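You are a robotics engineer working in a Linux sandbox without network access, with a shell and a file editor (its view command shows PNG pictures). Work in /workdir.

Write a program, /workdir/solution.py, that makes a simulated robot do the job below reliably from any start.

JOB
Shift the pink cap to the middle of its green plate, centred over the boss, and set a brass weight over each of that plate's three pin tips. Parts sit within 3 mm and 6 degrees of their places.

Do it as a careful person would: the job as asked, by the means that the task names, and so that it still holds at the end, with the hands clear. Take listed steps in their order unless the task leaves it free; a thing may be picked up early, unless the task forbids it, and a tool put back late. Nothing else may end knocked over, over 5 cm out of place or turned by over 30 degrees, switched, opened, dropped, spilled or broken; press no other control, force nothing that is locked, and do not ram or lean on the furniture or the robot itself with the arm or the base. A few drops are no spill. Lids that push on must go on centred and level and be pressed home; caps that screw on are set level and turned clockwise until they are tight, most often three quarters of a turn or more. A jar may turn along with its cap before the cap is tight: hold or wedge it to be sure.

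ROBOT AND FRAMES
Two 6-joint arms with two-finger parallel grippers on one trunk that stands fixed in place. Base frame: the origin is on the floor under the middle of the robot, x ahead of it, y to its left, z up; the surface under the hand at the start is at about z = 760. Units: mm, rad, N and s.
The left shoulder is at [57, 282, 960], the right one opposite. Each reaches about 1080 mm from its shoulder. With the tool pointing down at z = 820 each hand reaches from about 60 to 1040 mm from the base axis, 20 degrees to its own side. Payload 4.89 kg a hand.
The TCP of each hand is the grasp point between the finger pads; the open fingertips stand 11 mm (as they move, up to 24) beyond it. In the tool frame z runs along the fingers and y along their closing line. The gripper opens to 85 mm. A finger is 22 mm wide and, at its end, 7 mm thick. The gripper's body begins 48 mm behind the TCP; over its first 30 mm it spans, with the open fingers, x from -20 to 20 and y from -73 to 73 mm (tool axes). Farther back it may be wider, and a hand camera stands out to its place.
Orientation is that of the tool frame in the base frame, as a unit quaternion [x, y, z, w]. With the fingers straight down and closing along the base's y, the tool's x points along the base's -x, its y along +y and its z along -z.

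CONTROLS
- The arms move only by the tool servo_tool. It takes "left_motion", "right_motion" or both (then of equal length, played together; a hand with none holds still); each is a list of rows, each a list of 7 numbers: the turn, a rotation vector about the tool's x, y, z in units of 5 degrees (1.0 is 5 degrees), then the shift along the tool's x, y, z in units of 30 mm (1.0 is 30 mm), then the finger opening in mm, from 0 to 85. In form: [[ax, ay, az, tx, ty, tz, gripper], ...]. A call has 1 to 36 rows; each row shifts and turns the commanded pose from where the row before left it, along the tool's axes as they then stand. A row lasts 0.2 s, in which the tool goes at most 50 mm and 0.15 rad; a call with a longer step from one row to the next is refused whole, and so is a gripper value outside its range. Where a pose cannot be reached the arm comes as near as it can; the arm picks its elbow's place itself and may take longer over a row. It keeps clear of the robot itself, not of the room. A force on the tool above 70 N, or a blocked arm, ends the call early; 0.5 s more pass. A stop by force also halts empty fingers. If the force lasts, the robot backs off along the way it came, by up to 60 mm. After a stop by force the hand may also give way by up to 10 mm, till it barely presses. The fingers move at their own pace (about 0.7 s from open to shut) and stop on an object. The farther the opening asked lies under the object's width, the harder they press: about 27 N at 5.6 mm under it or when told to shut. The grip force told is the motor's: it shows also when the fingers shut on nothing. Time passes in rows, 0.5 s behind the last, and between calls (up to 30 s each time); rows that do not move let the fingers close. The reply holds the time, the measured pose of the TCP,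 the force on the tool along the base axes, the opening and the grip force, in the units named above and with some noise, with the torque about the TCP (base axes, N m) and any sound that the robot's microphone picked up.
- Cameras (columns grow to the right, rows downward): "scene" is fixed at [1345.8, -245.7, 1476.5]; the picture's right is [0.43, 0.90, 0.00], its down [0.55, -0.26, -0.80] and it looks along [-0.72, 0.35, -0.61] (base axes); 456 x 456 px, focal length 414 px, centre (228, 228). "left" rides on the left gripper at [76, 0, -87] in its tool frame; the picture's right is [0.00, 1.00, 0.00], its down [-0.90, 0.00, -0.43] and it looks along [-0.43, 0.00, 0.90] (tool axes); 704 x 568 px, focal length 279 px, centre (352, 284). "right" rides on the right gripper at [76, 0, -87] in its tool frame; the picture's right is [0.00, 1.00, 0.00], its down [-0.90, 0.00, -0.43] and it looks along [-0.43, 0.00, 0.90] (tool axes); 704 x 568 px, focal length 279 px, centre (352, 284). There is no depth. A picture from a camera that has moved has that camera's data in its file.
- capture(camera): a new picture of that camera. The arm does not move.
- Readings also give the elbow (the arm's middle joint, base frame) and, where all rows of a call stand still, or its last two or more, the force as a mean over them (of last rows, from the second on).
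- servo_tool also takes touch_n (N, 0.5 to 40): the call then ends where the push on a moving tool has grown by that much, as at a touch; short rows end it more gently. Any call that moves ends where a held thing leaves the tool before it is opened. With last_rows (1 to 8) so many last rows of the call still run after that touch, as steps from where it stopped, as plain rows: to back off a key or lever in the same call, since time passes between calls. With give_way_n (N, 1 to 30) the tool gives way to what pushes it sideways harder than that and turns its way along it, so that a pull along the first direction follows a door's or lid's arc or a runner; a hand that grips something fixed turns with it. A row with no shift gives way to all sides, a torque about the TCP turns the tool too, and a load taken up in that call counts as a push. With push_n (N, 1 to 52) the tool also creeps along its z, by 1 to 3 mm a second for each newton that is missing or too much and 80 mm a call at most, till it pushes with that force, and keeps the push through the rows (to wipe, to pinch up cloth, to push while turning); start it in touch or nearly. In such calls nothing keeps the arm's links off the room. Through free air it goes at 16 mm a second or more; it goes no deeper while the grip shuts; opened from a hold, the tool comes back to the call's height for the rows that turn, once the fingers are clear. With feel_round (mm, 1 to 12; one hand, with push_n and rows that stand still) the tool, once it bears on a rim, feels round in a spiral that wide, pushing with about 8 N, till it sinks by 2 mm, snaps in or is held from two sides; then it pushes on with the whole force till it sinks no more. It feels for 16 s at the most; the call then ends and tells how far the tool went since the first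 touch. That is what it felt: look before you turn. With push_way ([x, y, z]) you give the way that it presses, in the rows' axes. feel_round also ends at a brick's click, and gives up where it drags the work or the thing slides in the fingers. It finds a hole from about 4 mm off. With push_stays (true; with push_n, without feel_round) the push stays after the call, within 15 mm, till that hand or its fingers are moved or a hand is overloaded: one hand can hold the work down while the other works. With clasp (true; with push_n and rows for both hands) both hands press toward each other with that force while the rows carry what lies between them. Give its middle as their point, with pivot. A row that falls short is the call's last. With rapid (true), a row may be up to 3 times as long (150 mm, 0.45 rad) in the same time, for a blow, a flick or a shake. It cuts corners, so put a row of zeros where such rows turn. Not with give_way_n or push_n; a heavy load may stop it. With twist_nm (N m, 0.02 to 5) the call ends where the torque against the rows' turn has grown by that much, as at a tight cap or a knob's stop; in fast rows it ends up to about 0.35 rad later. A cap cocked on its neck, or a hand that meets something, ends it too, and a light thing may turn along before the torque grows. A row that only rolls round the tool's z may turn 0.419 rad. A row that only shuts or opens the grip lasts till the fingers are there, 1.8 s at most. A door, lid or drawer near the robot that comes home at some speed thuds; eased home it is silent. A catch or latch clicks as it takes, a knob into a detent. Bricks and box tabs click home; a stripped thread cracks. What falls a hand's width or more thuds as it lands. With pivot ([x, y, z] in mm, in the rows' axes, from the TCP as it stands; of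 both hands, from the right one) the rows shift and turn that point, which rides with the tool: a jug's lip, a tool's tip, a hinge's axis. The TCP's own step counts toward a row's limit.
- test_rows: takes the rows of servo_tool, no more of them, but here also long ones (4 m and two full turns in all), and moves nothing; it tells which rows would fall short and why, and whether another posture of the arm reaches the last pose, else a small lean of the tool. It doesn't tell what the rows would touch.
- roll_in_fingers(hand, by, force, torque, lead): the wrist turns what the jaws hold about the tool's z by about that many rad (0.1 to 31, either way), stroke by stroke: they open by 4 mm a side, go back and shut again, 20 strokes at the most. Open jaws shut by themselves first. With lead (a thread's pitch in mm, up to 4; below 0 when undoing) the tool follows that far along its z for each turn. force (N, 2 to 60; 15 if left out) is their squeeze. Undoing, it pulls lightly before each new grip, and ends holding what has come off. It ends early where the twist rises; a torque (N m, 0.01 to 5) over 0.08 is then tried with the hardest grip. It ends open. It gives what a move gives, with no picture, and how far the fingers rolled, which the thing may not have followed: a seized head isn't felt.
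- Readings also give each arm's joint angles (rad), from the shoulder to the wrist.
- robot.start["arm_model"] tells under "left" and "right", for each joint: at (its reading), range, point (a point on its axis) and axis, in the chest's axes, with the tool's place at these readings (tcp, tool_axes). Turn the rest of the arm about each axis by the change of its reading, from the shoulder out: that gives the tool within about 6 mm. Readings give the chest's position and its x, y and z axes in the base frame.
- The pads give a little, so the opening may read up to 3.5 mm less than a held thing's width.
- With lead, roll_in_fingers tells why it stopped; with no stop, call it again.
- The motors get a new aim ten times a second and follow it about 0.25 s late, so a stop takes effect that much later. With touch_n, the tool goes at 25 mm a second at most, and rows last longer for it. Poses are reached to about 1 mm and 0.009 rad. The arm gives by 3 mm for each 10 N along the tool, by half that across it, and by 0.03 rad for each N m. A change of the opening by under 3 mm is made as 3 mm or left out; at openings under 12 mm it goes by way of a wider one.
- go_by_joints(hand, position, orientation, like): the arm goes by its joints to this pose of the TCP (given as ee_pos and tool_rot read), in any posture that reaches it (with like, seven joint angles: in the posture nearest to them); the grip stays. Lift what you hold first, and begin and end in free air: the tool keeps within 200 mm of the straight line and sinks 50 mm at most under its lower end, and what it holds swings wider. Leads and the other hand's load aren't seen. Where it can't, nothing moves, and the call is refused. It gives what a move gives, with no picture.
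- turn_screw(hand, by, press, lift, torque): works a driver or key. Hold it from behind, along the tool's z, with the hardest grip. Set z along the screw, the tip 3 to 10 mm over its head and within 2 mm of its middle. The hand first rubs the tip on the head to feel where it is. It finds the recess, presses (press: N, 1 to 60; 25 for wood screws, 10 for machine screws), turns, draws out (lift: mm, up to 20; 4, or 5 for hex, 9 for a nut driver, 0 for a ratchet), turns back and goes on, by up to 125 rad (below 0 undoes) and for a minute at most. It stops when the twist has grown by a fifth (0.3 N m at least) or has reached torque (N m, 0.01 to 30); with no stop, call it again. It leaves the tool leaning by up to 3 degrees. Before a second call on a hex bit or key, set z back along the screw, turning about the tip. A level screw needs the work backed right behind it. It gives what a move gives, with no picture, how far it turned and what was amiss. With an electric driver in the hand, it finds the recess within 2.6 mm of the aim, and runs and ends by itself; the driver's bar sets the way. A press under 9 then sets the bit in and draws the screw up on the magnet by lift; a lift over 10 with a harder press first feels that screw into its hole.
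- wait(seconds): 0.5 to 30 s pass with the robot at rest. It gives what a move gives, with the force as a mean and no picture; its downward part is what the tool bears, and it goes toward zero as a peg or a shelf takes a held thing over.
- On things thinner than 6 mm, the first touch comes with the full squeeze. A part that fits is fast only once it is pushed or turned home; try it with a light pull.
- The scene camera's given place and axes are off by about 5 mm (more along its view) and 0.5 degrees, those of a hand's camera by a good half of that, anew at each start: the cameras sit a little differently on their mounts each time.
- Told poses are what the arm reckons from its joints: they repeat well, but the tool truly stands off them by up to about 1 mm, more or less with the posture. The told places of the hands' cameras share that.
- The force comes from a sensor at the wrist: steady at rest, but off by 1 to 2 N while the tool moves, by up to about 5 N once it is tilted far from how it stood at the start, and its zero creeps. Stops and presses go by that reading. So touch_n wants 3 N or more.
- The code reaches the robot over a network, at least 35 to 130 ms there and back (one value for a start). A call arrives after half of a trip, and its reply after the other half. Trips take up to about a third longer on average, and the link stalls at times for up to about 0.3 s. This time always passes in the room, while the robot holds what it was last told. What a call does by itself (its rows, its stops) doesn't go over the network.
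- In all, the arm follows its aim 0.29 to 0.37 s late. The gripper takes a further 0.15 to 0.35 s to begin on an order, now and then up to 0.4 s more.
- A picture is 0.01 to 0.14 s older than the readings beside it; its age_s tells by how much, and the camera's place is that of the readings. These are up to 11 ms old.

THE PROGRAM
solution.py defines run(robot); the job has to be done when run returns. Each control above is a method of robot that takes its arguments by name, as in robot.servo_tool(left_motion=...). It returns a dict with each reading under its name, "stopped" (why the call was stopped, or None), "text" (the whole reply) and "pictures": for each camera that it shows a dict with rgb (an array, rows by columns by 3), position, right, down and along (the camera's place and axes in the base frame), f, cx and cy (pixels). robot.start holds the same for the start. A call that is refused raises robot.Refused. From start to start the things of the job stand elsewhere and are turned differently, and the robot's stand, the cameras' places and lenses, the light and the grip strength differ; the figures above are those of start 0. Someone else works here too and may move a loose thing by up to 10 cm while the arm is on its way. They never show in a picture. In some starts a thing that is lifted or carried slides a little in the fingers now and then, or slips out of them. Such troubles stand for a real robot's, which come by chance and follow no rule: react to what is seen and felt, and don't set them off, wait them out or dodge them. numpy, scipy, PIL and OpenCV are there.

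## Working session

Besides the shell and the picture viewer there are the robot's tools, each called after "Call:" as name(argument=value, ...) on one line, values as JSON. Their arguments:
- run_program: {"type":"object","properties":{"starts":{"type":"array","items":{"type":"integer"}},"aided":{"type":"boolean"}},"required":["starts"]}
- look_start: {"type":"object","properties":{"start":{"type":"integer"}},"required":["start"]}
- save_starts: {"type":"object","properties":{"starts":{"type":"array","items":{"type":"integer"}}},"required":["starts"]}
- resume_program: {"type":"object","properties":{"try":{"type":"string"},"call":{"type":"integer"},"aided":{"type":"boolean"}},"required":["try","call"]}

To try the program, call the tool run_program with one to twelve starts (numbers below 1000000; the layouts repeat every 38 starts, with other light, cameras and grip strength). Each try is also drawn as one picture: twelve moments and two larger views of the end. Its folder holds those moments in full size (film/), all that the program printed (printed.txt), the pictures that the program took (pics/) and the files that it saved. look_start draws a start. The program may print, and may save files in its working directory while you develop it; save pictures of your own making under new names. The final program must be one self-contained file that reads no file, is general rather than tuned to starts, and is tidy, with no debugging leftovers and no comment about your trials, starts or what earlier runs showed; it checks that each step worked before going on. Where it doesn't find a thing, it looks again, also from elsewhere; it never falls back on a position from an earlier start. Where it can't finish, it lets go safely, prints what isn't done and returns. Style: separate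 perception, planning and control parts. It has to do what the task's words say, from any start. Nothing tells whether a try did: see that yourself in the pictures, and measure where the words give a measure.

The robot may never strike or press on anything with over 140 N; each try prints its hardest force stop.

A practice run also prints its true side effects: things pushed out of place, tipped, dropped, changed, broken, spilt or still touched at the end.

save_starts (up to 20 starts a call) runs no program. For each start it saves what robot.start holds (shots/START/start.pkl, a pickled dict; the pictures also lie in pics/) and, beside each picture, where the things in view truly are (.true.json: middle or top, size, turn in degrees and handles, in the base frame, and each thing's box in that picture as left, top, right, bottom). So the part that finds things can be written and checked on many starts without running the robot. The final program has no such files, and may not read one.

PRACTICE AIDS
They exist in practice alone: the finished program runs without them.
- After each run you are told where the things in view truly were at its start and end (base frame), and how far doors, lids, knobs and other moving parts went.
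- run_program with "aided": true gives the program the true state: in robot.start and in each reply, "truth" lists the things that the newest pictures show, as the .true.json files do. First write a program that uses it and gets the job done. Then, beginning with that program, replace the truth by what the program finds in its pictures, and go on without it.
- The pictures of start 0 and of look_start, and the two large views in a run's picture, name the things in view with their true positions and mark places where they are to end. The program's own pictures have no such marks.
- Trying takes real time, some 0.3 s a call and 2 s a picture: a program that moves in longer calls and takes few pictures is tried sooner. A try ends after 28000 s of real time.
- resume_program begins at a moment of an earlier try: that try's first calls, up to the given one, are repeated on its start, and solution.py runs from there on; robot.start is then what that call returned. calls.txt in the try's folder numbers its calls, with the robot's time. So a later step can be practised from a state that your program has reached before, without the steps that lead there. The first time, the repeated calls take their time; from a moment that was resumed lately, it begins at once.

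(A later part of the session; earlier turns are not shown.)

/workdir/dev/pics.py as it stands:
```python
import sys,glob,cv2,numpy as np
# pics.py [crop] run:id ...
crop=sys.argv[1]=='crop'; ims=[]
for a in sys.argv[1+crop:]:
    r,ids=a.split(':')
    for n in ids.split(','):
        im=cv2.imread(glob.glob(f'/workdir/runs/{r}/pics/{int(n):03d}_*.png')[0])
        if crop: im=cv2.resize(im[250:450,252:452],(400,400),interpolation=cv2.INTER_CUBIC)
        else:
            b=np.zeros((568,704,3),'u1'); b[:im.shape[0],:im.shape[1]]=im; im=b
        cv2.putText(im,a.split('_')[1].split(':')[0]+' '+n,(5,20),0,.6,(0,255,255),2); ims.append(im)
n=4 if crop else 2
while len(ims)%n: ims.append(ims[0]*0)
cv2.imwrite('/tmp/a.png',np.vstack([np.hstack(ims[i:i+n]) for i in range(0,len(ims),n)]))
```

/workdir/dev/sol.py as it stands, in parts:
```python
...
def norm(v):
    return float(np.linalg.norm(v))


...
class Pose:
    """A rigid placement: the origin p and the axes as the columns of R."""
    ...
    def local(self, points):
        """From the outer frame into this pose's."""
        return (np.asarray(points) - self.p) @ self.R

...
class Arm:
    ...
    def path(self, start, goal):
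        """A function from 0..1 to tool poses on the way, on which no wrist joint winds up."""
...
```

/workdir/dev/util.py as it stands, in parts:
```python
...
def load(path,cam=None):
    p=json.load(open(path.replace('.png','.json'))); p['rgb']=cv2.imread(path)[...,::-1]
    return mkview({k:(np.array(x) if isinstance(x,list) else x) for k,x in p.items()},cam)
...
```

Call:
run_program(starts=[0,1,2,5,6,7], aided=true)

```text
start 0: the program ran to its end; ended at 269 s after 149 calls; force stops 0; side effects: none; picture: runs/009_start0/film.png
truly, at the start (base frame, mm): pink cap middle [881.0, 155.0, 817.0], turned -122.0 degrees; brass weight middle [495.0, -73.0, 775.0], turned 57.0 degrees; brass weight middle [646.0, -151.0, 775.0], turned -170.0 degrees; brass weight middle [559.0, 4.0, 775.0], turned 143.0 degrees; sponge middle [660.0, -320.0, 776.0]; batch card middle [665.0, 235.0, 760.0], its own corners [[608.0, 165.0, 760.0], [712.0, 157.0, 760.0], [723.0, 305.0, 760.0], [618.0, 312.0, 760.0]], 100% lying open; ink pad middle [665.0, 395.0, 768.0], turned -90.0 degrees; bench scale tare button middle [801.0, -446.0, 779.0], slid to -0.0 (shut 0.0, open 2.0); sample cup middle [710.0, -510.0, 793.0], turned -90.0 degrees; bench scale middle [900.0, -375.0, 769.0], turned -90.0 degrees; blank left-hand green plate middle [873.0, -111.0, 767.0], turned -88.0 degrees; rubber stamp middle [685.0, 510.0, 799.0], turned -85.0 degrees; hex key middle [650.0, 65.0, 762.0], turned -65.0 degrees; sample cup middle [750.0, -595.0, 793.0], turned -90.0 degrees; glue pump middle [967.0, -565.0, 934.0], slid to -0.0 (shut 0.0, open 13.0)
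truly, at the end (base frame, mm): pink cap middle [980.0, 225.0, 815.0], turned -111.0 degrees; brass weight middle [1078.0, 248.0, 817.0], turned -104.0 degrees; brass weight middle [1078.0, 131.0, 817.0], turned -130.0 degrees; brass weight middle [867.0, 131.0, 817.0], turned 163.0 degrees; scrap tin middle [635.0, -685.0, 785.0], turned -90.0 degrees
truly, parts that move: bench scale tare button slides from 0 (shut) to 2 (open) mm: -0 at the start, -0 to -0 on the way, -0 at the end; glue pump slides from 0 (shut) to 13 (open) mm: -0 at the start, -0 to -0 on the way, -0 at the end; short fixture drawer slides from 0 (shut) to 420 (open) mm: 0 at the start, 0 to 0 on the way, 0 at the end
 1.02
move left 6.37 [980.76 224.39 816.  ] [-0.  0.  1.] pick [985.12 223.38 825.74] [ 0.22 -0.14 -0.97] [ 0.82 -0.51  0.26] put [986.15 221.01 827.39] [ 0.22 -0.14 -0.97] [ 0.82 -0.51  0.26]
pick cap held [-7.29  0.4   9.73] [ 0.26  0.   -0.96] planned [-9.09 -0.    9.35] support 0.64 opening 72.0
put cap True [-0.61 -0.35 -0.9 ] [0.9, -1.5, 0.7] slack 34.93
audit the cap over the boss [-1.94  1.38 -1.01] 0.84
inspect weight [ 646.56 -147.78  772.  ] [ 644.08 -150.89  780.  ] [ 645.05 -150.29  775.49] [-0.  0.  1.] 0.97
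move left 2.27 [1077.59  130.93  818.  ] [-0.  0.  1.] pick [ 641.24 -140.87  793.72] [ 0.29 -0.71 -0.64] [ 0.24 -0.6   0.77] put [1068.64  135.7   836.24] [ 0.68 -0.36 -0.64] [ 0.57 -0.3   0.77]
pick weight held [-8.31  0.4  21.06] [ 0.77 -0.   -0.64] planned [-7.45  0.   19.5 ] support 0.65 opening 23.7
shifted weight [-1.52  0.7  -6.47 -0.    0.09 -0.  ] 0.45 0.94
put weight True [ 0.42 -0.28  2.36] [1.5, -0.7, -1.6] slack 27.02
audit the cap over the boss [-1.55  1.47 -1.06] 0.85
audit a weight over the far corner pin [-0.42  0.6   0.19] 0.96
inspect weight [496.82 -74.28 776.  ] [493.47 -72.65 784.  ] [494.23 -72.86 775.47] [-0.  0.  1.] 0.98
move left 2.02 [1077.67  248.23  818.  ] [-0.  0.  1.] pick [498.92 -78.85 795.26] [-0.4   0.51 -0.77] [-0.47  0.6   0.64] put [1071.22  252.26  837.8 ] [ 0.54 -0.34 -0.77] [ 0.65 -0.41  0.64]
pick weight held [-7.24  0.56 19.83] [ 0.64  0.   -0.76] planned [-6.89 -0.   20.05] support 0.81 opening 23.9
put weight True [ 0.   -0.6   1.26] [1.0, -1.6, -0.3] slack 26.33
audit the cap over the boss [-1.83  1.86 -0.99] 0.86
audit a weight over the far corner pin [-0.74  0.93  0.28] 0.96
audit a weight over the pin of the far side [-0.75  0.7   0.09] 0.93
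inspect weight [560.66   6.53 780.  ] [557.82   4.29 784.  ] [558.06   4.03 775.41] [-0.  0.  1.] 0.98
move left 0.77 [865.9  131.37 818.  ] [-0.  0.  1.] pick [558.06   4.04 792.51] [ 0. -0. -1.] [ 0.5  -0.87  0.  ] put [865.9  131.37 835.11] [ 0. -0. -1.] [ 0.77 -0.64  0.  ]
pick weight held [ 0.72  0.56 17.89] [-0. -0. -1.] planned [ 0.    0.   17.11] support 0.79 opening 23.9
put weight True [-0.11 -0.7  -0.8 ] [0.3, 0.1, 0.5] slack 61.64
audit the cap over the boss [-2.03  1.49 -0.75] 0.87
audit a weight over the far corner pin [-0.24  0.46  0.22] 0.62
audit a weight over the pin of the far side [-0.37  0.44  0.11] 0.83
audit a weight over the near corner pin [-0.43  0.42 -0.06] 0.83
Done: the cap and the three weights are seen in their places.

start 1: the program ran to its end; ended at 197 s after 106 calls; force stops 0; side effects: none; picture: runs/009_start1/film.png
truly, at the start (base frame, mm): pink cap middle [789.0, 224.0, 817.0], turned -162.0 degrees; brass weight middle [523.0, -94.0, 775.0], turned -66.0 degrees; brass weight middle [497.0, 29.0, 775.0], turned -144.0 degrees; brass weight middle [548.0, -27.0, 775.0], turned -146.0 degrees; batch card middle [565.0, 285.0, 760.0], its own corners [[507.0, 215.0, 760.0], [612.0, 208.0, 760.0], [623.0, 355.0, 760.0], [518.0, 362.0, 760.0]], 100% lying open; ink pad middle [565.0, 445.0, 768.0], turned -90.0 degrees; hex key middle [550.0, 115.0, 762.0], turned -65.0 degrees; sponge middle [560.0, -270.0, 776.0]; rubber stamp middle [585.0, 560.0, 799.0], turned -85.0 degrees; glued left-hand green plate middle [916.0, 277.0, 805.0], turned -90.0 degrees; blank left-hand green plate middle [773.0, -61.0, 767.0], turned -88.0 degrees
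truly, at the end (base frame, mm): pink cap middle [881.0, 276.0, 815.0], turned -138.0 degrees; brass weight middle [978.0, 181.0, 817.0], turned -34.0 degrees; brass weight middle [767.0, 181.0, 817.0], turned -125.0 degrees; brass weight middle [978.0, 298.0, 817.0], turned -119.0 degrees; scrap tin middle [535.0, -635.0, 785.0], turned -90.0 degrees; mixing stick middle [633.0, -650.0, 831.0], turned -90.0 degrees; rubber stamp middle [585.0, 560.0, 799.0], turned -85.0 degrees; ink pad middle [565.0, 445.0, 768.0], turned -90.0 degrees; stick pot middle [650.0, -650.0, 797.0], turned -90.0 degrees; sample cup middle [610.0, -460.0, 793.0], turned -90.0 degrees; sample cup middle [650.0, -545.0, 793.0], turned -90.0 degrees
truly, parts that move: short fixture drawer slides from 0 (shut) to 420 (open) mm: 0 at the start, 0 to 0 on the way, 0 at the end; bench scale tare button slides from 0 (shut) to 2 (open) mm: -0 at the start, -0 to -0 on the way, -0 at the end
7
move left 4.41 [881.75 273.46 816.04] [-0.  0.  1.] pick [788.49 223.38 825.05] [ 0. -0. -1.] [ 0.56 -0.83  0.  ] put [881.75 273.46 825.27] [ 0. -0. -1.] [ 0.84 -0.54  0.  ]
pick cap held [ 1.53 -0.71  9.33] [-0. -0. -1.] planned [0.   0.   9.23] support 0.7 opening 72.5
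put cap True [ 0.58  0.31 -1.3 ] [0.1, 0.4, 0.9] slack 86.54
audit the cap over the boss [-1.34  1.18 -0.34] 0.66
inspect weight [520.55 -99.22 768.  ] [520.52 -94.23 780.  ] [521.1  -94.25 775.08] [-0. -0.  1.] 0.76
move left 1.2 [977.86 179.24 818.04] [-0.  0.  1.] pick [522.4  -97.5  793.57] [ 0.1  -0.24 -0.97] [ 0.36 -0.9   0.26] put [980.67 177.16 836.53] [ 0.21 -0.15 -0.97] [ 0.78 -0.57  0.26]
pick weight held [-5.89 -0.87 16.94] [ 0.26  0.   -0.97] planned [-8.16  0.   16.95] support 0.76 opening 24.0
put weight True [-0.3   0.43  0.06] [0.3, -0.9, -0.1] slack 26.78
audit the cap over the boss [-0.6   2.06 -0.63] 0.72
audit a weight over the far corner pin [-0.52  0.75 -0.05] 0.83
inspect weight [545.11 -31.07 772.  ] [546.8  -28.52 784.  ] [546.61 -27.61 775.21] [-0. -0.  1.] 0.82
move left 1.15 [978.85 296.54 818.04] [-0.  0.  1.] pick [548.96 -31.69 793.34] [ 0.09 -0.15 -0.98] [ 0.49 -0.85  0.17] put [982.82 294.01 836.17] [ 0.15 -0.09 -0.98] [ 0.83 -0.53  0.17]
pick weight held [-8.48 -0.94 16.74] [ 0.17  0.   -0.99] planned [-7.78  0.   17.04] support 0.71 opening 24.0
put weight True [ 0.52 -0.65 -0.7 ] [-0.1, 0.3, 0.4] slack 25.37
audit the cap over the boss [-1.38  2.51 -0.56] 0.67
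audit a weight over the far corner pin [-1.39  1.13 -0.09] 0.79
audit a weight over the pin of the far side [-0.51  0.31  0.15] 0.78
audit the cap over the boss [-1.21  2.17 -0.88] 0.75
inspect weight [493.44  25.66 772.  ] [498.48  28.25 784.  ] [495.88  28.16 775.05] [ 0. -0.  1.] 0.76
move left 0.77 [766.17 181.33 818.04] [-0.  0.  1.] pick [495.89  28.15 792.15] [-0.  0. -1.] [ 0.5  -0.87 -0.  ] put [766.17 181.33 835.15] [ 0. -0. -1.] [ 0.76 -0.65  0.  ]
pick weight held [ 1.06 -0.67 17.92] [ 0.  0. -1.] planned [ 0.   -0.   17.11] support 0.73 opening 24.0
put weight True [0.51 0.41 1.29] [0.4, -1.0, 0.2] slack 173.12
audit the cap over the boss [-1.2   0.66 -0.33] 0.67
audit a weight over the far corner pin [-0.52 -0.25 -0.07] 0.38
audit a weight over the pin of the far side [ 0.2  -0.69 -0.41] 0.75
audit a weight over the near corner pin [-0.61 -0.07 -0.13] 0.67
audit a weight over the far corner pin [ 0.51  1.16 -0.13] 0.81
Done: the cap and the three weights are seen in their places.

start 2: the program ran to its end; ended at 335 s after 189 calls; force stops 0; side effects: none; picture: runs/009_start2/film.png
truly, at the start (base frame, mm): pink cap middle [872.0, 162.0, 817.0], turned -11.0 degrees; brass weight middle [632.0, -104.0, 775.0], turned 151.0 degrees; brass weight middle [573.0, -212.0, 775.0], turned -113.0 degrees; brass weight middle [653.0, -205.0, 775.0], turned -23.0 degrees; sponge middle [660.0, -370.0, 776.0]; batch card middle [665.0, 185.0, 760.0], its own corners [[608.0, 115.0, 760.0], [712.0, 107.0, 760.0], [723.0, 255.0, 760.0], [618.0, 262.0, 760.0]], 100% lying open; ink pad middle [665.0, 345.0, 768.0], turned -90.0 degrees; sample cup middle [710.0, -560.0, 793.0], turned -90.0 degrees; hex key middle [650.0, 15.0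, 762.0], turned -65.0 degrees; bench scale tare button middle [801.0, -496.0, 779.0], slid to -0.0 (shut 0.0, open 2.0); bench scale middle [900.0, -425.0, 769.0], turned -90.0 degrees; blank left-hand green plate middle [873.0, -161.0, 767.0], turned -88.0 degrees; rubber stamp middle [685.0, 460.0, 799.0], turned -85.0 degrees; sample cup middle [750.0, -645.0, 793.0], turned -90.0 degrees
truly, at the end (base frame, mm): pink cap middle [981.0, 174.0, 815.0], turned -10.0 degrees; brass weight middle [630.0, -108.0, 775.0], turned 145.0 degrees; brass weight middle [573.0, -212.0, 775.0], turned -113.0 degrees; brass weight middle [653.0, -205.0, 775.0], turned -23.0 degrees; scrap tin middle [635.0, -735.0, 785.0], turned -90.0 degrees
truly, parts that move: bench scale tare button slides from 0 (shut) to 2 (open) mm: -0 at the start, -0 to -0 on the way, -0 at the end; short fixture drawer slides from 0 (shut) to 420 (open) mm: 0 at the start, 0 to 0 on the way, -0 at the end
1067.2    86.68  835.23] [ 0.72 -0.39 -0.57] [ 0.51 -0.27  0.82]
pick weight held [-7.   -0.4  20.18] [ 0.82  0.   -0.57] planned [-7.69 -0.   19.19] support 0.45 opening 23.7
Trying again: the left hand did not get where it was sent (stopped in row 4 (left hand): the held thing left the tool; the commanded pose is now the measured one).
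inspect weight [ 629.53 -102.99  775.48] [ 630.44 -105.54  780.  ] [ 631.3  -105.1   775.63] [-0.  0.  1.] 1.0
move left 3.95 [1077.17   81.34  817.93] [-0.  0.  1.] pick [627.07 -94.61 792.93] [ 0.31 -0.76 -0.57] [ 0.21 -0.53  0.82] put [1067.2    86.68  835.23] [ 0.72 -0.39 -0.57] [ 0.51 -0.27  0.82]
pick weight held [-6.41  0.2  19.37] [ 0.82 -0.   -0.57] planned [-7.69  0.   19.19] support 0.46 opening 23.7
shifted weight [ -3.7    0.36 -12.98  -0.    -0.    -0.  ] 0.28 0.75
put weight True [ 0.78 -0.21  3.33] [-3.0, 2.0, -2.9] slack 19.27
shifted weight [ -3.96   0.29 -12.48  -0.     0.06   0.  ] 0.32 0.77
put weight True [0.62 0.11 4.57] [-0.3, 2.2, -1.7] slack 19.27
shifted weight [ -3.85   0.39 -13.16  -0.     0.    -0.  ] 0.31 0.77
put weight True [ 0.16 -0.01  5.48] [-0.1, 2.4, -1.7] slack 19.27
shifted weight [ -3.66   0.33 -12.75  -0.     0.02   0.  ] 0.32 0.77
put weight True [-0.35  0.08  6.11] [-0.7, 2.6, -2.1] slack 19.27
Trying again: the weight does not come to rest at its place.
inspect weight [ 631.3  -105.1   775.63] [ 629.44 -106.04  780.  ] [ 630.24 -105.53  775.64] [-0.  0.  1.] 1.01
move left 3.95 [1077.17   81.34  817.93] [-0.  0.  1.] pick [626.   -95.04 792.94] [ 0.31 -0.76 -0.57] [ 0.21 -0.53  0.82] put [1067.2    86.68  835.23] [ 0.72 -0.39 -0.57] [ 0.51 -0.27  0.82]
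pick weight held [-7.11  0.04 18.97] [ 0.82 -0.   -0.58] planned [-7.69 -0.   19.19] support 0.51 opening 23.7
shifted weight [ -3.71   0.31 -13.45  -0.     0.02   0.  ] 0.31 0.8
put weight True [0.66 0.64 4.42] [-2.1, 1.8, -0.5] slack 18.22
shifted weight [ -3.37   0.31 -12.18  -0.     0.05   0.  ] 0.3 0.81
put weight True [0.3  0.08 5.33] [-1.1, 1.9, -1.6] slack 18.22
shifted weight [ -3.62   0.32 -12.63  -0.     0.05   0.  ] 0.31 0.83
put weight True [-0.09  0.51  5.33] [-0.1, 2.6, -0.6] slack 18.22
shifted weight [ -3.43   0.27 -12.32  -0.     0.05   0.  ] 0.35 0.79
put weight True [-0.09 -0.13  5.82] [-1.6, 2.5, -1.5] slack 18.22
Trying again: the weight does not come to rest at its place.
Not done: a weight over the far corner pin.
Not done: a weight over the pin of the far side.
Not done: a weight over the near corner pin.

start 5: the program ran to its end; ended at 323 s after 111 calls; force stops 0; side effects: none; picture: runs/009_start5/film.png
truly, at the start (base frame, mm): pink cap middle [821.0, 133.0, 817.0], turned 167.0 degrees; brass weight middle [570.0, -230.0, 775.0], turned 162.0 degrees; brass weight middle [453.0, -263.0, 775.0], turned -114.0 degrees; brass weight middle [527.0, -278.0, 775.0], turned -121.0 degrees; batch card middle [615.0, 135.0, 760.0], its own corners [[558.0, 65.0, 760.0], [662.0, 57.0, 760.0], [673.0, 205.0, 760.0], [568.0, 212.0, 760.0]], 100% lying open; sponge middle [610.0, -420.0, 776.0]; ink pad middle [615.0, 295.0, 768.0], turned -90.0 degrees; hex key middle [600.0, -35.0, 762.0], turned -65.0 degrees; sample cup middle [660.0, -610.0, 793.0], turned -90.0 degrees; bench scale tare button middle [751.0, -546.0, 779.0], slid to -0.0 (shut 0.0, open 2.0); rubber stamp middle [635.0, 410.0, 799.0],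 turned -85.0 degrees; bench scale middle [850.0, -475.0, 769.0], turned -90.0 degrees; blank left-hand green plate middle [823.0, -211.0, 767.0], turned -88.0 degrees; glued left-hand green plate middle [967.0, 126.0, 805.0], turned -90.0 degrees; sample cup middle [700.0, -695.0, 793.0], turned -90.0 degrees
truly, at the end (base frame, mm): pink cap middle [933.0, 125.0, 815.0], turned 167.0 degrees; brass weight middle [453.0, -263.0, 775.0], turned -114.0 degrees; scrap tin middle [585.0, -785.0, 785.0], turned -90.0 degrees; sample cup middle [660.0, -610.0, 793.0], turned -90.0 degrees
truly, parts that move: bench scale tare button slides from 0 (shut) to 2 (open) mm: -0 at the start, -0 to -0 on the way, -0 at the end; short fixture drawer slides from 0 (shut) to 420 (open) mm: 0 at the start, 0 to 0 on the way, 0 at the end
7] [ 0.74 -0.62  0.26]
pick cap held [-10.5    0.32   8.51] [ 0.26  0.   -0.97] planned [-9.09  0.    9.35] support 0.74 opening 72.2
put cap True [-0.24  0.19 -0.76] [-0.6, -0.4, -0.7] slack 51.0
audit the cap over the boss [ 0.72  1.32 -1.01] 0.88
inspect weight [ 525.69 -275.47  780.  ] [ 526.46 -278.47  780.  ] [ 526.84 -278.4   775.29] [0. 0. 1.] 1.05
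move left 2.32 [1028.69   30.05  817.72] [-0.  0.  1.] pick [ 529.   -269.75  794.36] [-0.17 -0.69 -0.71] [-0.17 -0.69  0.71] put [1021.88   35.8   836.79] [ 0.54 -0.46 -0.71] [ 0.54 -0.46  0.71]
pick weight held [-8.89  0.32 20.48] [ 0.71  0.   -0.71] planned [-7.18  0.   19.79] support 0.82 opening 24.2
put weight True [-0.72  0.18  1.3 ] [-4.7, 1.2, -0.9] slack 26.89
audit the cap over the boss [ 1.17  1.26 -1.11] 0.83
audit a weight over the far corner pin [-0.43  0.08  0.03] 0.96
inspect weight [ 567.85 -229.9   784.  ] [ 569.46 -230.85  780.  ] [ 569.89 -230.61  775.21] [0. 0. 1.] 1.03
move left 1.53 [1029.04  147.35  817.72] [-0.  0.  1.] pick [ 569.05 -225.84  796.09] [ 0.09 -0.49 -0.87] [ 0.15 -0.85  0.5 ] put [1025.14  150.2   838.6 ] [ 0.4  -0.3  -0.87] [ 0.7  -0.51  0.5 ]
pick weight held [-9.27 -0.21 19.62] [ 0.5  -0.   -0.87] planned [-6.25  0.   20.5 ] support 0.83 opening 24.2
put weight True [ 0.92 -1.34  2.97] [-1.2, -0.4, 0.0] slack 23.52
audit the cap over the boss [ 0.67  1.56 -0.91] 0.84
audit a weight over the far corner pin [-0.99  0.32  0.38] 0.94
audit a weight over the pin of the far side [0. 0. 0.] 0.0
audit a weight over the pin of the far side [0. 0. 0.] 0.0
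inspect weight [1029.04  147.35  817.72] [1107.95  104.09  768.  ] [1108.88  102.84  772.32] [-0.82  0.57 -0.  ] 0.76
Trying again: there is no way to take the weight.
inspect weight [1108.88  102.84  772.32] [1109.42  104.43  768.  ] [1108.78  102.91  772.11] [-0.82  0.57 -0.  ] 0.79
Trying again: there is no way to take the weight.
inspect weight [1108.78  102.91  772.11] [1109.38  104.65  768.  ] [1108.99  103.05  772.14] [-0.82  0.57 -0.  ] 0.81
Trying again: there is no way to take the weight.
inspect weight [1108.99  103.05  772.14] [1105.95  106.51  768.  ] [1109.06  102.94  772.15] [-0.82  0.57 -0.  ] 0.79
Trying again: there is no way to take the weight.
inspect weight [1109.06  102.94  772.15] [1109.5   104.57  768.  ] [1108.86  103.07  772.22] [-0.82  0.57 -0.  ] 0.78
Trying again: there is no way to take the weight.
Not done: a weight over the pin of the far side.
Not done: a weight over the near corner pin.

start 6: the program ran to its end; ended at 231 s after 126 calls; force stops 0; side effects: none; picture: runs/009_start6/film.png
truly, at the start (base frame, mm): pink cap middle [778.0, 48.0, 817.0], turned 55.0 degrees; brass weight middle [558.0, -188.0, 775.0], turned -96.0 degrees; brass weight middle [505.0, -236.0, 775.0], turned -147.0 degrees; brass weight middle [443.0, -244.0, 775.0], turned -154.0 degrees; batch card middle [565.0, 85.0, 760.0], its own corners [[507.0, 15.0, 760.0], [612.0, 8.0, 760.0], [623.0, 155.0, 760.0], [518.0, 162.0, 760.0]], 100% lying open; ink pad middle [565.0, 245.0, 768.0], turned -90.0 degrees; hex key middle [550.0, -85.0, 762.0], turned -65.0 degrees; sponge middle [560.0, -470.0, 776.0]; rubber stamp middle [585.0, 360.0, 799.0], turned -85.0 degrees; blank left-hand green plate middle [773.0, -261.0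, 767.0], turned -88.0 degrees; bench scale tare button middle [701.0, -596.0, 779.0], slid to -0.0 (shut 0.0, open 2.0); bench scale middle [800.0, -525.0, 769.0], turned -90.0 degrees; glued left-hand green plate middle [916.0, 77.0, 805.0], turned -90.0 degrees; sample cup middle [610.0, -660.0, 793.0], turned -90.0 degrees
truly, at the end (base frame, mm): pink cap middle [883.0, 76.0, 815.0], turned 58.0 degrees; brass weight middle [979.0, -19.0, 817.0], turned -61.0 degrees; brass weight middle [978.0, 98.0, 817.0], turned -95.0 degrees; brass weight middle [767.0, -19.0, 817.0], turned -127.0 degrees; sample cup middle [610.0, -660.0, 793.0], turned -90.0 degrees; sponge middle [560.0, -470.0, 776.0]; scrap tin middle [535.0, -835.0, 785.0], turned -90.0 degrees; sample cup middle [650.0, -745.0, 793.0], turned -90.0 degrees
truly, parts that move: bench scale tare button slides from 0 (shut) to 2 (open) mm: -0 at the start, -0 to -0 on the way, -0 at the end; short fixture drawer slides from 0 (shut) to 420 (open) mm: 0 at the start, 0 to 0 on the way, 0 at the end
 pick [ 557.06 -180.43  795.48] [ 0.06 -0.57 -0.82] [ 0.09 -0.81  0.57] put [973.98 -14.44 837.58] [ 0.38 -0.43 -0.82] [ 0.54 -0.61  0.57]
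pick weight held [-6.3   0.49 21.87] [ 0.57 -0.   -0.82] planned [-6.58  0.   20.29] support 0.73 opening 23.7
Trying again: the left hand did not get where it was sent (stopped in row 7 (left hand): the held thing left the tool; the commanded pose is now the measured one).
inspect weight [ 557.72 -186.64  775.08] [ 557.23 -184.92  780.  ] [ 557.64 -185.28  775.07] [-0. -0.  1.] 0.81
move left 1.59 [978.13 -19.11 817.18] [-0.  0.  1.] pick [ 556.98 -179.07  795.47] [ 0.06 -0.57 -0.82] [ 0.09 -0.81  0.57] put [973.98 -14.44 837.58] [ 0.38 -0.43 -0.82] [ 0.54 -0.61  0.57]
pick weight held [-6.49  0.38 21.72] [ 0.58 -0.   -0.82] planned [-6.58  0.   20.29] support 0.72 opening 23.7
put weight True [ 0.05  0.18 -0.09] [2.8, 0.3, -0.3] slack 29.06
audit the cap over the boss [ 2.06  2.14 -0.62] 0.72
audit a weight over the far corner pin [ 0.33  0.09 -0.03] 0.76
audit the cap over the boss [ 1.22  1.76 -0.7 ] 0.71
inspect weight [ 502.17 -230.81  788.  ] [ 504.98 -234.03  780.  ] [ 505.01 -234.61  775.02] [-0. -0.  1.] 0.81
move left 1.39 [979.09  98.18 817.18] [-0.  0.  1.] pick [ 505.55 -236.81  793.76] [ 0.08 -0.33 -0.94] [ 0.23 -0.91  0.34] put [981.16  97.24 835.92] [ 0.31 -0.14 -0.94] [ 0.86 -0.39  0.34]
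pick weight held [-9.09 -0.17 15.85] [ 0.35 -0.   -0.94] planned [-8.54 -0.   16.83] support 0.68 opening 24.0
put weight True [-0.7  -0.98  1.34] [0.1, -1.3, -1.5] slack 25.44
audit the cap over the boss [ 1.3   2.2  -0.56] 0.69
audit a weight over the far corner pin [-0.68  0.89  0.05] 0.82
audit a weight over the pin of the far side [-0.33  0.43  0.15] 0.77
inspect weight [ 441.54 -239.2   788.  ] [ 442.64 -242.29  780.  ] [ 442.87 -242.33  775.06] [-0. -0.  1.] 0.76
move left 0.77 [766.44 -17.07 817.18] [-0.  0.  1.] pick [ 442.86 -242.34  792.16] [ 0.  0. -1.] [ 0.17 -0.98 -0.  ] put [766.44 -17.07 834.29] [ 0. -0. -1.] [ 0.61 -0.79  0.  ]
pick weight held [-0.4  -0.25 18.24] [ 0. -0. -1.] planned [ 0.    0.   17.11] support 0.71 opening 23.7
put weight True [-0.39 -0.54  1.43] [-0.8, 0.2, -0.4] slack 87.28
audit the cap over the boss [ 1.88  0.22 -0.21] 0.66
audit a weight over the far corner pin [ 1.08 -1.21  0.03] 0.71
audit a weight over the pin of the far side [ 1.14 -0.32 -0.18] 0.63
audit a weight over the near corner pin [ 0.45  0.12 -0.17] 0.7
Done: the cap and the three weights are seen in their places.

start 7: the program ran to its end; ended at 190 s after 102 calls; force stops 0; side effects: none; picture: runs/009_start7/film.png
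truly, at the start (base frame, mm): pink cap middle [852.0, 55.0, 816.0], turned 148.0 degrees; brass weight middle [487.0, -134.0, 775.0], turned 112.0 degrees; brass weight middle [665.0, -57.0, 775.0], turned 57.0 degrees; brass weight middle [448.0, -241.0, 775.0], turned 143.0 degrees; sponge middle [560.0, -420.0, 776.0]; blank left-hand green plate middle [773.0, -211.0, 767.0], turned -88.0 degrees; batch card middle [565.0, 135.0, 760.0], its own corners [[508.0, 65.0, 760.0], [612.0, 57.0, 760.0], [623.0, 205.0, 760.0], [518.0, 212.0, 760.0]], 100% lying open; hex key middle [550.0, -35.0, 762.0], turned -65.0 degrees; ink pad middle [565.0, 295.0, 768.0], turned -90.0 degrees; bench scale tare button middle [701.0, -546.0, 779.0], slid to -0.0 (shut 0.0, open 2.0); bench scale middle [800.0, -475.0, 769.0], turned -90.0 degrees; sample cup middle [610.0, -610.0, 793.0], turned -90.0 degrees; rubber stamp middle [585.0, 410.0, 799.0], turned -85.0 degrees
truly, at the end (base frame, mm): pink cap middle [882.0, 126.0, 815.0], turned 156.0 degrees; brass weight middle [978.0, 148.0, 817.0], turned 143.0 degrees; brass weight middle [978.0, 31.0, 817.0], turned 72.0 degrees; brass weight middle [768.0, 31.0, 817.0], turned 174.0 degrees; sample cup middle [610.0, -610.0, 793.0], turned -90.0 degrees; scrap tin middle [535.0, -785.0, 785.0], turned -90.0 degrees; sponge middle [560.0, -420.0, 776.0]; sample cup middle [650.0, -695.0, 793.0], turned -90.0 degrees; rubber stamp middle [585.0, 410.0, 799.0], turned -85.0 degrees
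truly, parts that move: bench scale tare button slides from 0 (shut) to 2 (open) mm: -0 at the start, -0 to -0 on the way, -0 at the end; short fixture drawer slides from 0 (shut) to 420 (open) mm: 0 at the start, 0 to 0 on the way, 0 at the end
24.28 816.34] [-0.  0.  1.] pick [852.53  54.96 825.12] [-0. -0. -1.] [ 0.67 -0.74  0.  ] put [881.77 124.28 825.57] [ 0. -0. -1.] [ 0.76 -0.65  0.  ]
pick cap held [1.39 0.23 8.98] [-0. -0. -1.] planned [-0.    0.    9.23] support 0.73 opening 73.1
put cap True [ 0.22  0.29 -0.53] [-0.3, -0.2, 0.6] slack 47.54
audit the cap over the boss [-0.15  2.47 -0.63] 0.81
inspect weight [663.32 -54.53 784.  ] [664.79 -57.19 784.  ] [664.94 -57.17 775.24] [-0. -0.  1.] 0.9
move left 1.5 [978.15  30.35 818.34] [-0.  0.  1.] pick [660.61 -51.64 794.79] [ 0.26 -0.33 -0.91] [ 0.56 -0.71  0.42] put [972.5   34.51 837.89] [ 0.34 -0.25 -0.91] [ 0.73 -0.54  0.42]
pick weight held [-2.61 -0.18 21.27] [ 0.42 -0.   -0.91] planned [-1.9   0.   20.68] support 0.6 opening 24.1
put weight True [-0.59 -0.07 -0.62] [-1.4, -0.1, 0.2] slack 25.1
audit the cap over the boss [ 0.52  2.31 -0.5 ] 0.71
audit a weight over the far corner pin [0.06 0.61 0.12] 0.82
inspect weight [ 488.   -132.57  780.  ] [ 486.89 -134.31  784.  ] [ 487.1  -134.07  775.31] [-0. -0.  1.] 0.86
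move left 1.13 [978.8  147.65 818.34] [-0.  0.  1.] pick [ 487.79 -136.23  794.05] [ 0.11 -0.33 -0.94] [ 0.29 -0.89  0.34] put [980.52 146.18 837.08] [ 0.26 -0.22 -0.94] [ 0.72 -0.61  0.34]
pick weight held [-7.14 -1.08 17.3 ] [ 0.34  0.   -0.94] planned [-8.54  0.   16.83] support 0.49 opening 24.1
shifted weight [ 2.63 -0.23 -7.9   0.    0.28 -0.  ] 0.67 0.84
put weight True [ 0.69 -1.19 -1.66] [-0.2, 0.1, 1.3] slack 35.88
audit the cap over the boss [-0.36  3.13 -0.54] 0.78
audit a weight over the far corner pin [-0.44  0.76  0.26] 0.87
audit a weight over the pin of the far side [-0.08 -0.22  0.15] 0.84
audit the cap over the boss [ 0.02  2.2  -0.75] 0.72
inspect weight [ 448.46 -238.36  780.  ] [ 447.33 -241.85  784.  ] [ 447.15 -241.57  775.19] [-0. -0.  1.] 0.85
move left 0.77 [766.46  31.81 818.34] [-0.  0.  1.] pick [ 447.15 -241.57  792.3 ] [ 0.  0. -1.] [ 0.17 -0.98 -0.  ] put [766.46  31.81 835.44] [ 0. -0. -1.] [ 0.67 -0.75  0.  ]
pick weight held [-0.46  0.21 17.1 ] [ 0.01 -0.   -1.  ] planned [ 0.    0.   17.11] support 0.64 opening 24.1
put weight True [-0.33 -0.03 -0.49] [0.1, -0.4, 0.6] slack 112.04
audit the cap over the boss [ 0.2   1.35 -0.34] 0.72
audit a weight over the far corner pin [ 0.59 -0.57  0.02] 0.64
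audit a weight over the pin of the far side [ 1.09 -0.98 -0.29] 0.67
audit a weight over the near corner pin [0.38 0.11 0.01] 0.74
Done: the cap and the three weights are seen in their places.
```

```bash
cd /workdir/dev; cat > held.py <<'EOF'
from util import *
import sys
def recs(r): return pickle.load(open(f'/workdir/runs/{r}/rec.pkl','rb'))
def tool(d,side='left'): return Pose(d[side+'_ee_pos'],Rotation.from_quat(d[side+'_tool_rot']).as_matrix())
if __name__=='__main__':
  for r in sys.argv[1:]:
    print(r)
    for i,(name,d,p) in enumerate(recs(r),1):
        if d['stopped'] and 'touch' not in d['stopped']: print('  ',i,d['stopped'][:90],d['left_opening'])
        if name!='capture' or d['left_finger_force']<5: continue
        T=tool(d); ts=[t for t in d['truth'] if t['name'] in('pink cap','brass weight')]
        if not ts: print('  ',i,'none'); continue
        t=min(ts,key=lambda t:norm(T.p-t['centre']))
        print('  ',i,t['name'][:5],T.local(t['centre']).round(1),'tilt',t['tilt'],'z',round(T.p[2]),'open',d['left_opening'],d['left_finger_force'],'pitch',round(np.degrees(np.arcsin(T.R[2,0]))))
EOF
python held.py 009_start2 009_start5 009_start6 009_start7 009_start0 009_start1; ls ../runs/009_start2/pics | head -20 | tr '\n' ' '
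```

```text
009_start2
000_left.json 000_left.png 000_right.json 000_right.png 000_scene.json 000_scene.png 004_left.json 004_left.png 005_scene.json 005_scene.png 007_left.json 007_left.png 010_left.json 010_left.png 012_left.json 012_left.png 015_left.json 015_left.png 018_left.json 018_left.png Traceback (most recent call last):
  File "/workdir/dev/held.py", line 10, in <module>
    if name!='capture' or d['left_finger_force']<5: continue
                          ~^^^^^^^^^^^^^^^^^^^^^
KeyError: 'left_finger_force'
```

```bash
cd /workdir/dev; python - <<'EOF'
from held import *
R=recs('009_start2')
for i in (1,2,21): print(R[i][0],list(R[i][1]))
print(R[2][1]['truth'][:1])
import glob
print(len([r for r in R if r[0]=='capture']),len(glob.glob('/workdir/runs/009_start2/pics/*.png')))
EOF
```

```text
servo_tool ['stopped', 'clock', 'left_ee_pos', 'left_tool_rot', 'left_contact_force', 'left_mean force', 'left_wrist_torque', 'left_opening', 'left_finger_force', 'left_joint angles', 'left_elbow', 'right_ee_pos', 'right_tool_rot', 'right_contact_force', 'right_mean force', 'right_wrist_torque', 'right_opening', 'right_finger_force', 'right_joint angles', 'right_elbow', "left joints allow a turn about the tool's z of", 'chest position', 'chest axes', 'truth']
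capture ['stopped', 'taken', 'truth']
servo_tool ['stopped', 'clock', 'left_ee_pos', 'left_tool_rot', 'left_contact_force', 'left_mean force', 'left_wrist_torque', 'left_opening', 'left_finger_force', 'left_joint angles', 'left_elbow', 'right_ee_pos', 'right_tool_rot', 'right_contact_force', 'right_mean force', 'right_wrist_torque', 'right_opening', 'right_finger_force', 'right_joint angles', 'right_elbow', "left joints allow a turn about the tool's z of", 'chest position', 'chest axes', 'truth']
[{'name': 'pink cap', 'centre': [872.0, 162.0, 817.0], 'size': [73.0, 72.0, 26.0], 'yaw': -11.0, 'tilt': 1, 'foot_top_z': [803.0, 831.0]}]
66 69
```

```bash
cd /workdir/dev; cat > held.py <<'EOF'
from util import *
import sys
def recs(r):
    """[(n, name, readings merged with truth, png path)]"""
    R=pickle.load(open(f'/workdir/runs/{r}/rec.pkl','rb')); pngs=sorted(p for p in glob.glob(f'/workdir/runs/{r}/pics/*.png') if not os.path.basename(p).startswith('000'))
    pngs.sort(key=lambda p:int(os.path.basename(p).split('_')[0])); out=[]; last={}
    for i,(name,d,p) in enumerate(R,1):
        last={**last,**d}; out.append((i,name,last,pngs.pop(0) if name=='capture' else None))
    return out
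def tool(d,side='left'): return Pose(d[side+'_ee_pos'],Rotation.from_quat(d[side+'_tool_rot']).as_matrix())
if __name__=='__main__':
  for r in sys.argv[1:]:
    print(r)
    for i,name,d,png in recs(r):
        if d['stopped'] and 'touch' not in d['stopped']: print('  ',i,d['stopped'][:90],d['left_opening'])
        if name!='capture' or d['left_finger_force']<5: continue
        T=tool(d); ts=[t for t in d['truth'] if t['name'] in('pink cap','brass weight')]
        if not ts: print('  ',i,'none'); continue
        t=min(ts,key=lambda t:norm(T.p-t['centre']))
        print('  ',os.path.basename(png)[:3],t['name'][:5],T.local(t['centre']).round(1),'t',t['tilt'],'z',round(T.p[2]),d['left_opening'],d['left_finger_force'],'p',round(np.degrees(np.arcsin(T.R[2,0]))))
EOF
python held.py 009_start2 009_start5 009_start6 009_start7 009_start0 009_start1
```

```text
009_start2
   027 pink  [-6.9  1.2  8.8] t 0 z 828 72.0 19.6 p 20
   029 pink  [-7.   1.4  9. ] t 0 z 857 72.0 19.2 p 20
   032 pink  [-7.4  0.9  9. ] t 0 z 849 72.0 19.2 p 20
   27 stopped in row 13 (left hand): the force on the tool changed by as much as was asked; the  72.0
   059 pink  [-7.   1.1  8.5] t 0 z 825 71.7 19.2 p 20
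   061 pink  [-7.   1.1  9.2] t 0 z 855 71.7 19.3 p 20
   49 stopped in row 4 (left hand): the held thing left the tool; the commanded pose is now the  64.8
   077 pink  [-7.   0.8  9. ] t 0 z 826 71.7 19.6 p 20
   079 pink  [-7.2  0.8  9.3] t 0 z 856 71.7 19.4 p 20
   081 pink  [-6.7  1.3 10.2] t 0 z 849 71.7 19.4 p 20
   66 stopped in row 12 (left hand): the force on the tool changed by as much as was asked; the  71.7
   107 pink  [-6.6  1.4  8.5] t 0 z 825 71.7 19.2 p 20
   109 pink  [-6.8  1.3  8.9] t 0 z 855 71.7 19.6 p 20
   111 pink  [-6.7  1.   8.3] t 0 z 847 71.7 19.7 p 20
   91 stopped in row 12 (left hand): the force on the tool changed by as much as was asked; the  71.7
   131 brass [-8.   0.7 20.1] t 0 z 793 23.7 19.6 p 55
   107 stopped in row 8 (left hand): the held thing left the tool; the commanded pose is now the  13.2
   145 brass [-7.8 -0.1 20.9] t 1 z 793 23.7 19.0 p 55
   147 brass [-7.6  0.6 21.4] t 1 z 822 23.7 20.1 p 55
   121 stopped in row 4 (left hand): the held thing left the tool; the commanded pose is now the  15.3
   161 brass [-7.5 -0.2 20.2] t 0 z 793 23.7 19.4 p 55
   163 brass [-7.  -0.3 19.9] t 0 z 822 23.7 19.7 p 55
   166 brass [-9.1  1.6 21.5] t 1 z 856 23.7 19.1 p 55
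   138 stopped in row 7 (left hand): the force on the tool changed by as much as was asked; the c 23.7
   170 brass [-9.7  0.9 21.1] t 1 z 857 23.7 20.0 p 55
   142 stopped in row 8 (left hand): the force on the tool changed by as much as was asked; the c 23.7
   174 brass [-9.1  1.  21.2] t 1 z 857 23.7 19.2 p 55
   146 stopped in row 7 (left hand): the force on the tool changed by as much as was asked; the c 23.7
   179 brass [-9.4  1.1 21.3] t 0 z 857 23.7 19.5 p 54
   150 stopped in row 6 (left hand): the force on the tool changed by as much as was asked; the c 23.7
   153 stopped in row 15 (left hand): the force on the tool changed by as much as was asked; the  23.7
   197 brass [-7.9  0.9 19.8] t 1 z 793 23.7 18.8 p 55
   199 brass [-7.4  0.6 20. ] t 1 z 823 23.7 19.3 p 55
   201 brass [-10.4   1.2  21.2] t 1 z 855 23.7 19.6 p 54
   170 stopped in row 7 (left hand): the force on the tool changed by as much as was asked; the c 23.7
   206 brass [-10.7   1.1  20.9] t 1 z 857 23.7 18.9 p 55
   174 stopped in row 6 (left hand): the force on the tool changed by as much as was asked; the c 23.7
   210 brass [-10.6   1.3  21.1] t 1 z 857 23.7 19.7 p 55
   178 stopped in row 6 (left hand): the force on the tool changed by as much as was asked; the c 23.7
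   214 brass [-10.6   1.3  20.9] t 1 z 857 23.7 19.4 p 54
   182 stopped in row 6 (left hand): the force on the tool changed by as much as was asked; the c 23.7
   185 stopped in row 14 (left hand): the force on the tool changed by as much as was asked; the  23.7
009_start5
   027 pink  [-9.3  0.2  6.8] t 2 z 826 72.2 22.1 p 15
   029 pink  [-8.8 -0.3  7.5] t 2 z 856 72.2 22.2 p 15
   032 pink  [-9.4 -0.8  7.5] t 4 z 848 71.8 22.4 p 15
   27 stopped in row 11 (left hand): the force on the tool changed by as much as was asked; the  71.8
   054 brass [-7.7 -0.6 20.2] t 0 z 795 24.2 33.1 p 45
   056 brass [-7.6 -0.7 20.2] t 0 z 825 24.2 33.5 p 45
   059 brass [-6.7  0.1 20.2] t 0 z 861 24.2 33.1 p 45
   48 stopped in row 11 (left hand): the force on the tool changed by as much as was asked; the  24.2
   080 brass [-7.5 -0.5 19.4] t 1 z 796 24.2 33.1 p 30
   083 brass [-7.4 -0.4 19.4] t 1 z 826 24.2 33.0 p 30
   085 brass [-6.1 -0.3 19.5] t 1 z 862 24.2 33.3 p 30
   69 stopped in row 11 (left hand): the force on the tool changed by as much as was asked; the  24.2
009_start6
   027 pink  [ 0.3 -0.4  7.4] t 1 z 824 71.5 41.3 p 0
   029 pink  [ 0.  -0.1  7.8] t 1 z 855 71.5 41.9 p 0
   032 pink  [0.4 0.3 7.5] t 1 z 846 71.5 41.8 p 0
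   27 stopped in row 13 (left hand): the force on the tool changed by as much as was asked; the  71.5
   054 brass [-6.1  0.7 20.4] t 0 z 795 23.7 42.5 p 35
   43 stopped in row 8 (left hand): the held thing left the tool; the commanded pose is now the  12.8
   069 brass [-6.5 -0.1 21.6] t 0 z 796 23.7 41.9 p 35
   55 stopped in row 7 (left hand): the held thing left the tool; the commanded pose is now the  15.2
   084 brass [-6.5 -0.1 21.5] t 1 z 796 23.7 42.1 p 35
   086 brass [-6.4 -0.2 21.4] t 1 z 826 23.7 42.3 p 35
   089 brass [-6.1  0.4 21.3] t 1 z 861 23.7 41.9 p 35
   72 stopped in row 10 (left hand): the force on the tool changed by as much as was asked; the  23.7
   114 brass [-8.1  0.3 16. ] t 0 z 793 24.0 42.1 p 20
   116 brass [-8.2  0.5 15.3] t 0 z 823 24.0 41.8 p 20
   118 brass [-8.3  0.2 15.5] t 0 z 856 24.0 42.8 p 21
   97 stopped in row 9 (left hand): the force on the tool changed by as much as was asked; the c 24.0
   138 brass [ 0.8 -0.  18.2] t 0 z 793 23.7 42.1 p 0
   141 brass [ 0.1 -0.5 18.2] t 0 z 823 23.7 42.0 p 0
   143 brass [ 0.4 -0.1 18.9] t 1 z 858 23.7 41.8 p 1
   118 stopped in row 10 (left hand): the force on the tool changed by as much as was asked; the  23.7
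009_start7
   027 pink  [0.2 0.3 8.9] t 2 z 825 73.1 29.1 p 0
   029 pink  [-0.1  0.3  8.4] t 2 z 855 73.1 29.5 p 0
   031 pink  [ 0.2 -0.3  8.9] t 2 z 848 73.1 29.2 p 0
   27 stopped in row 12 (left hand): the force on the tool changed by as much as was asked; the  73.1
   053 brass [-2.9 -0.  21.1] t 0 z 795 24.1 29.0 p 25
   055 brass [-3.3  0.6 21.2] t 0 z 826 24.1 29.3 p 25
   058 brass [-2.5  0.3 21.5] t 0 z 860 24.1 30.0 p 25
   48 stopped in row 11 (left hand): the force on the tool changed by as much as was asked; the  24.1
   079 brass [-8.1  0.1 17.5] t 0 z 794 24.1 29.4 p 20
   082 brass [-8.  -0.  16.8] t 0 z 824 24.1 29.4 p 20
   085 brass [-7.6 -0.2 17.5] t 0 z 859 24.1 29.4 p 20
   69 stopped in row 13 (left hand): the force on the tool changed by as much as was asked; the  24.1
   110 brass [-1.   0.7 17.6] t 0 z 793 24.1 29.3 p 0
   112 brass [-1.   0.4 17.2] t 0 z 822 24.1 29.3 p 0
   115 brass [-0.6  0.1 17.5] t 1 z 856 24.1 29.2 p 0
   94 stopped in row 11 (left hand): the force on the tool changed by as much as was asked; the  24.1
009_start0
   026 pink  [-7.9 -0.6  8.5] t 0 z 827 72.5 25.8 p 15
   029 pink  [-8.1 -0.2  8.3] t 0 z 857 72.5 26.7 p 15
   031 pink  [-9.  -0.7  8.2] t 0 z 849 72.0 25.2 p 15
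   27 stopped in row 13 (left hand): the force on the tool changed by as much as was asked; the  72.0
   057 pink  [-7.2  0.2  9. ] t 0 z 826 72.0 26.0 p 15
   060 pink  [-7.6  0.1  9.4] t 0 z 855 72.0 26.3 p 15
   062 pink  [-7.5  0.3  9.6] t 0 z 849 72.0 25.4 p 15
   52 stopped in row 13 (left hand): the force on the tool changed by as much as was asked; the  72.0
   088 pink  [-7.9 -0.   8.5] t 0 z 825 72.0 26.4 p 15
   090 pink  [-7.1 -0.4  8.6] t 0 z 855 72.0 26.5 p 15
   093 pink  [-7.6 -0.5  9.4] t 1 z 849 72.0 26.1 p 16
   77 stopped in row 12 (left hand): the force on the tool changed by as much as was asked; the  72.0
   113 brass [-8.2  0.1 21.5] t 0 z 795 23.7 26.2 p 50
   115 brass [-8.   0.3 21.1] t 0 z 825 23.7 26.4 p 50
   118 brass [-9.5 -0.7 22.6] t 0 z 860 23.7 26.4 p 50
   98 stopped in row 9 (left hand): the force on the tool changed by as much as was asked; the c 23.7
   138 brass [-7.7  0.  19.9] t 0 z 795 23.9 26.3 p 40
   140 brass [-7.1  0.  20.6] t 0 z 825 23.9 26.4 p 40
   144 brass [-7.4 -0.8 20.4] t 0 z 857 23.9 26.8 p 40
   120 stopped in row 10 (left hand): the force on the tool changed by as much as was asked; the  23.9
   163 brass [ 0.9  0.2 18.3] t 0 z 793 23.9 25.6 p 0
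   165 brass [ 0.8  0.3 18.4] t 0 z 823 23.9 26.4 p 0
   167 brass [ 0.8  0.4 17.6] t 1 z 857 23.9 26.2 p 0
   141 stopped in row 10 (left hand): the force on the tool changed by as much as was asked; the  23.9
009_start1
   026 pink  [-1.1  0.4  8.7] t 0 z 826 72.5 19.2 p 0
   029 pink  [-1.   0.3  8.8] t 0 z 856 72.5 19.0 p 0
   032 pink  [-1.  -0.8  9. ] t 0 z 848 72.5 19.7 p 0
   27 stopped in row 13 (left hand): the force on the tool changed by as much as was asked; the  72.5
   054 brass [-7.1 -0.7 17.1] t 0 z 793 24.0 19.6 p 15
   056 brass [-7.2 -0.6 17.3] t 1 z 824 24.0 20.1 p 15
   059 brass [-7.1 -0.5 16.2] t 0 z 856 24.0 19.5 p 15
   48 stopped in row 11 (left hand): the force on the tool changed by as much as was asked; the  24.0
   080 brass [-10.   -0.3  17.1] t 0 z 794 24.0 19.7 p 10
   083 brass [-9.6 -0.5 16.7] t 0 z 823 24.0 19.7 p 10
   085 brass [-10.1  -0.5  16.9] t 0 z 857 24.0 19.8 p 10
   69 stopped in row 12 (left hand): the force on the tool changed by as much as was asked; the  24.0
   111 brass [-0.4 -0.4 18.2] t 0 z 793 24.0 19.9 p 0
   113 brass [ 0.  -0.9 18. ] t 0 z 823 24.0 19.4 p 0
   115 brass [-0.  -0.5 17.6] t 0 z 859 24.0 19.5 p 0
   94 stopped in row 10 (left hand): the force on the tool changed by as much as was asked; the  24.0
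```

```bash
cd /workdir; python dev/pics.py crop 009_start2:161,166,197,201 009_start5:080,085 009_start6:084,089 009_start1:080,085 009_start7:079,085
```

```text
(no output)
```

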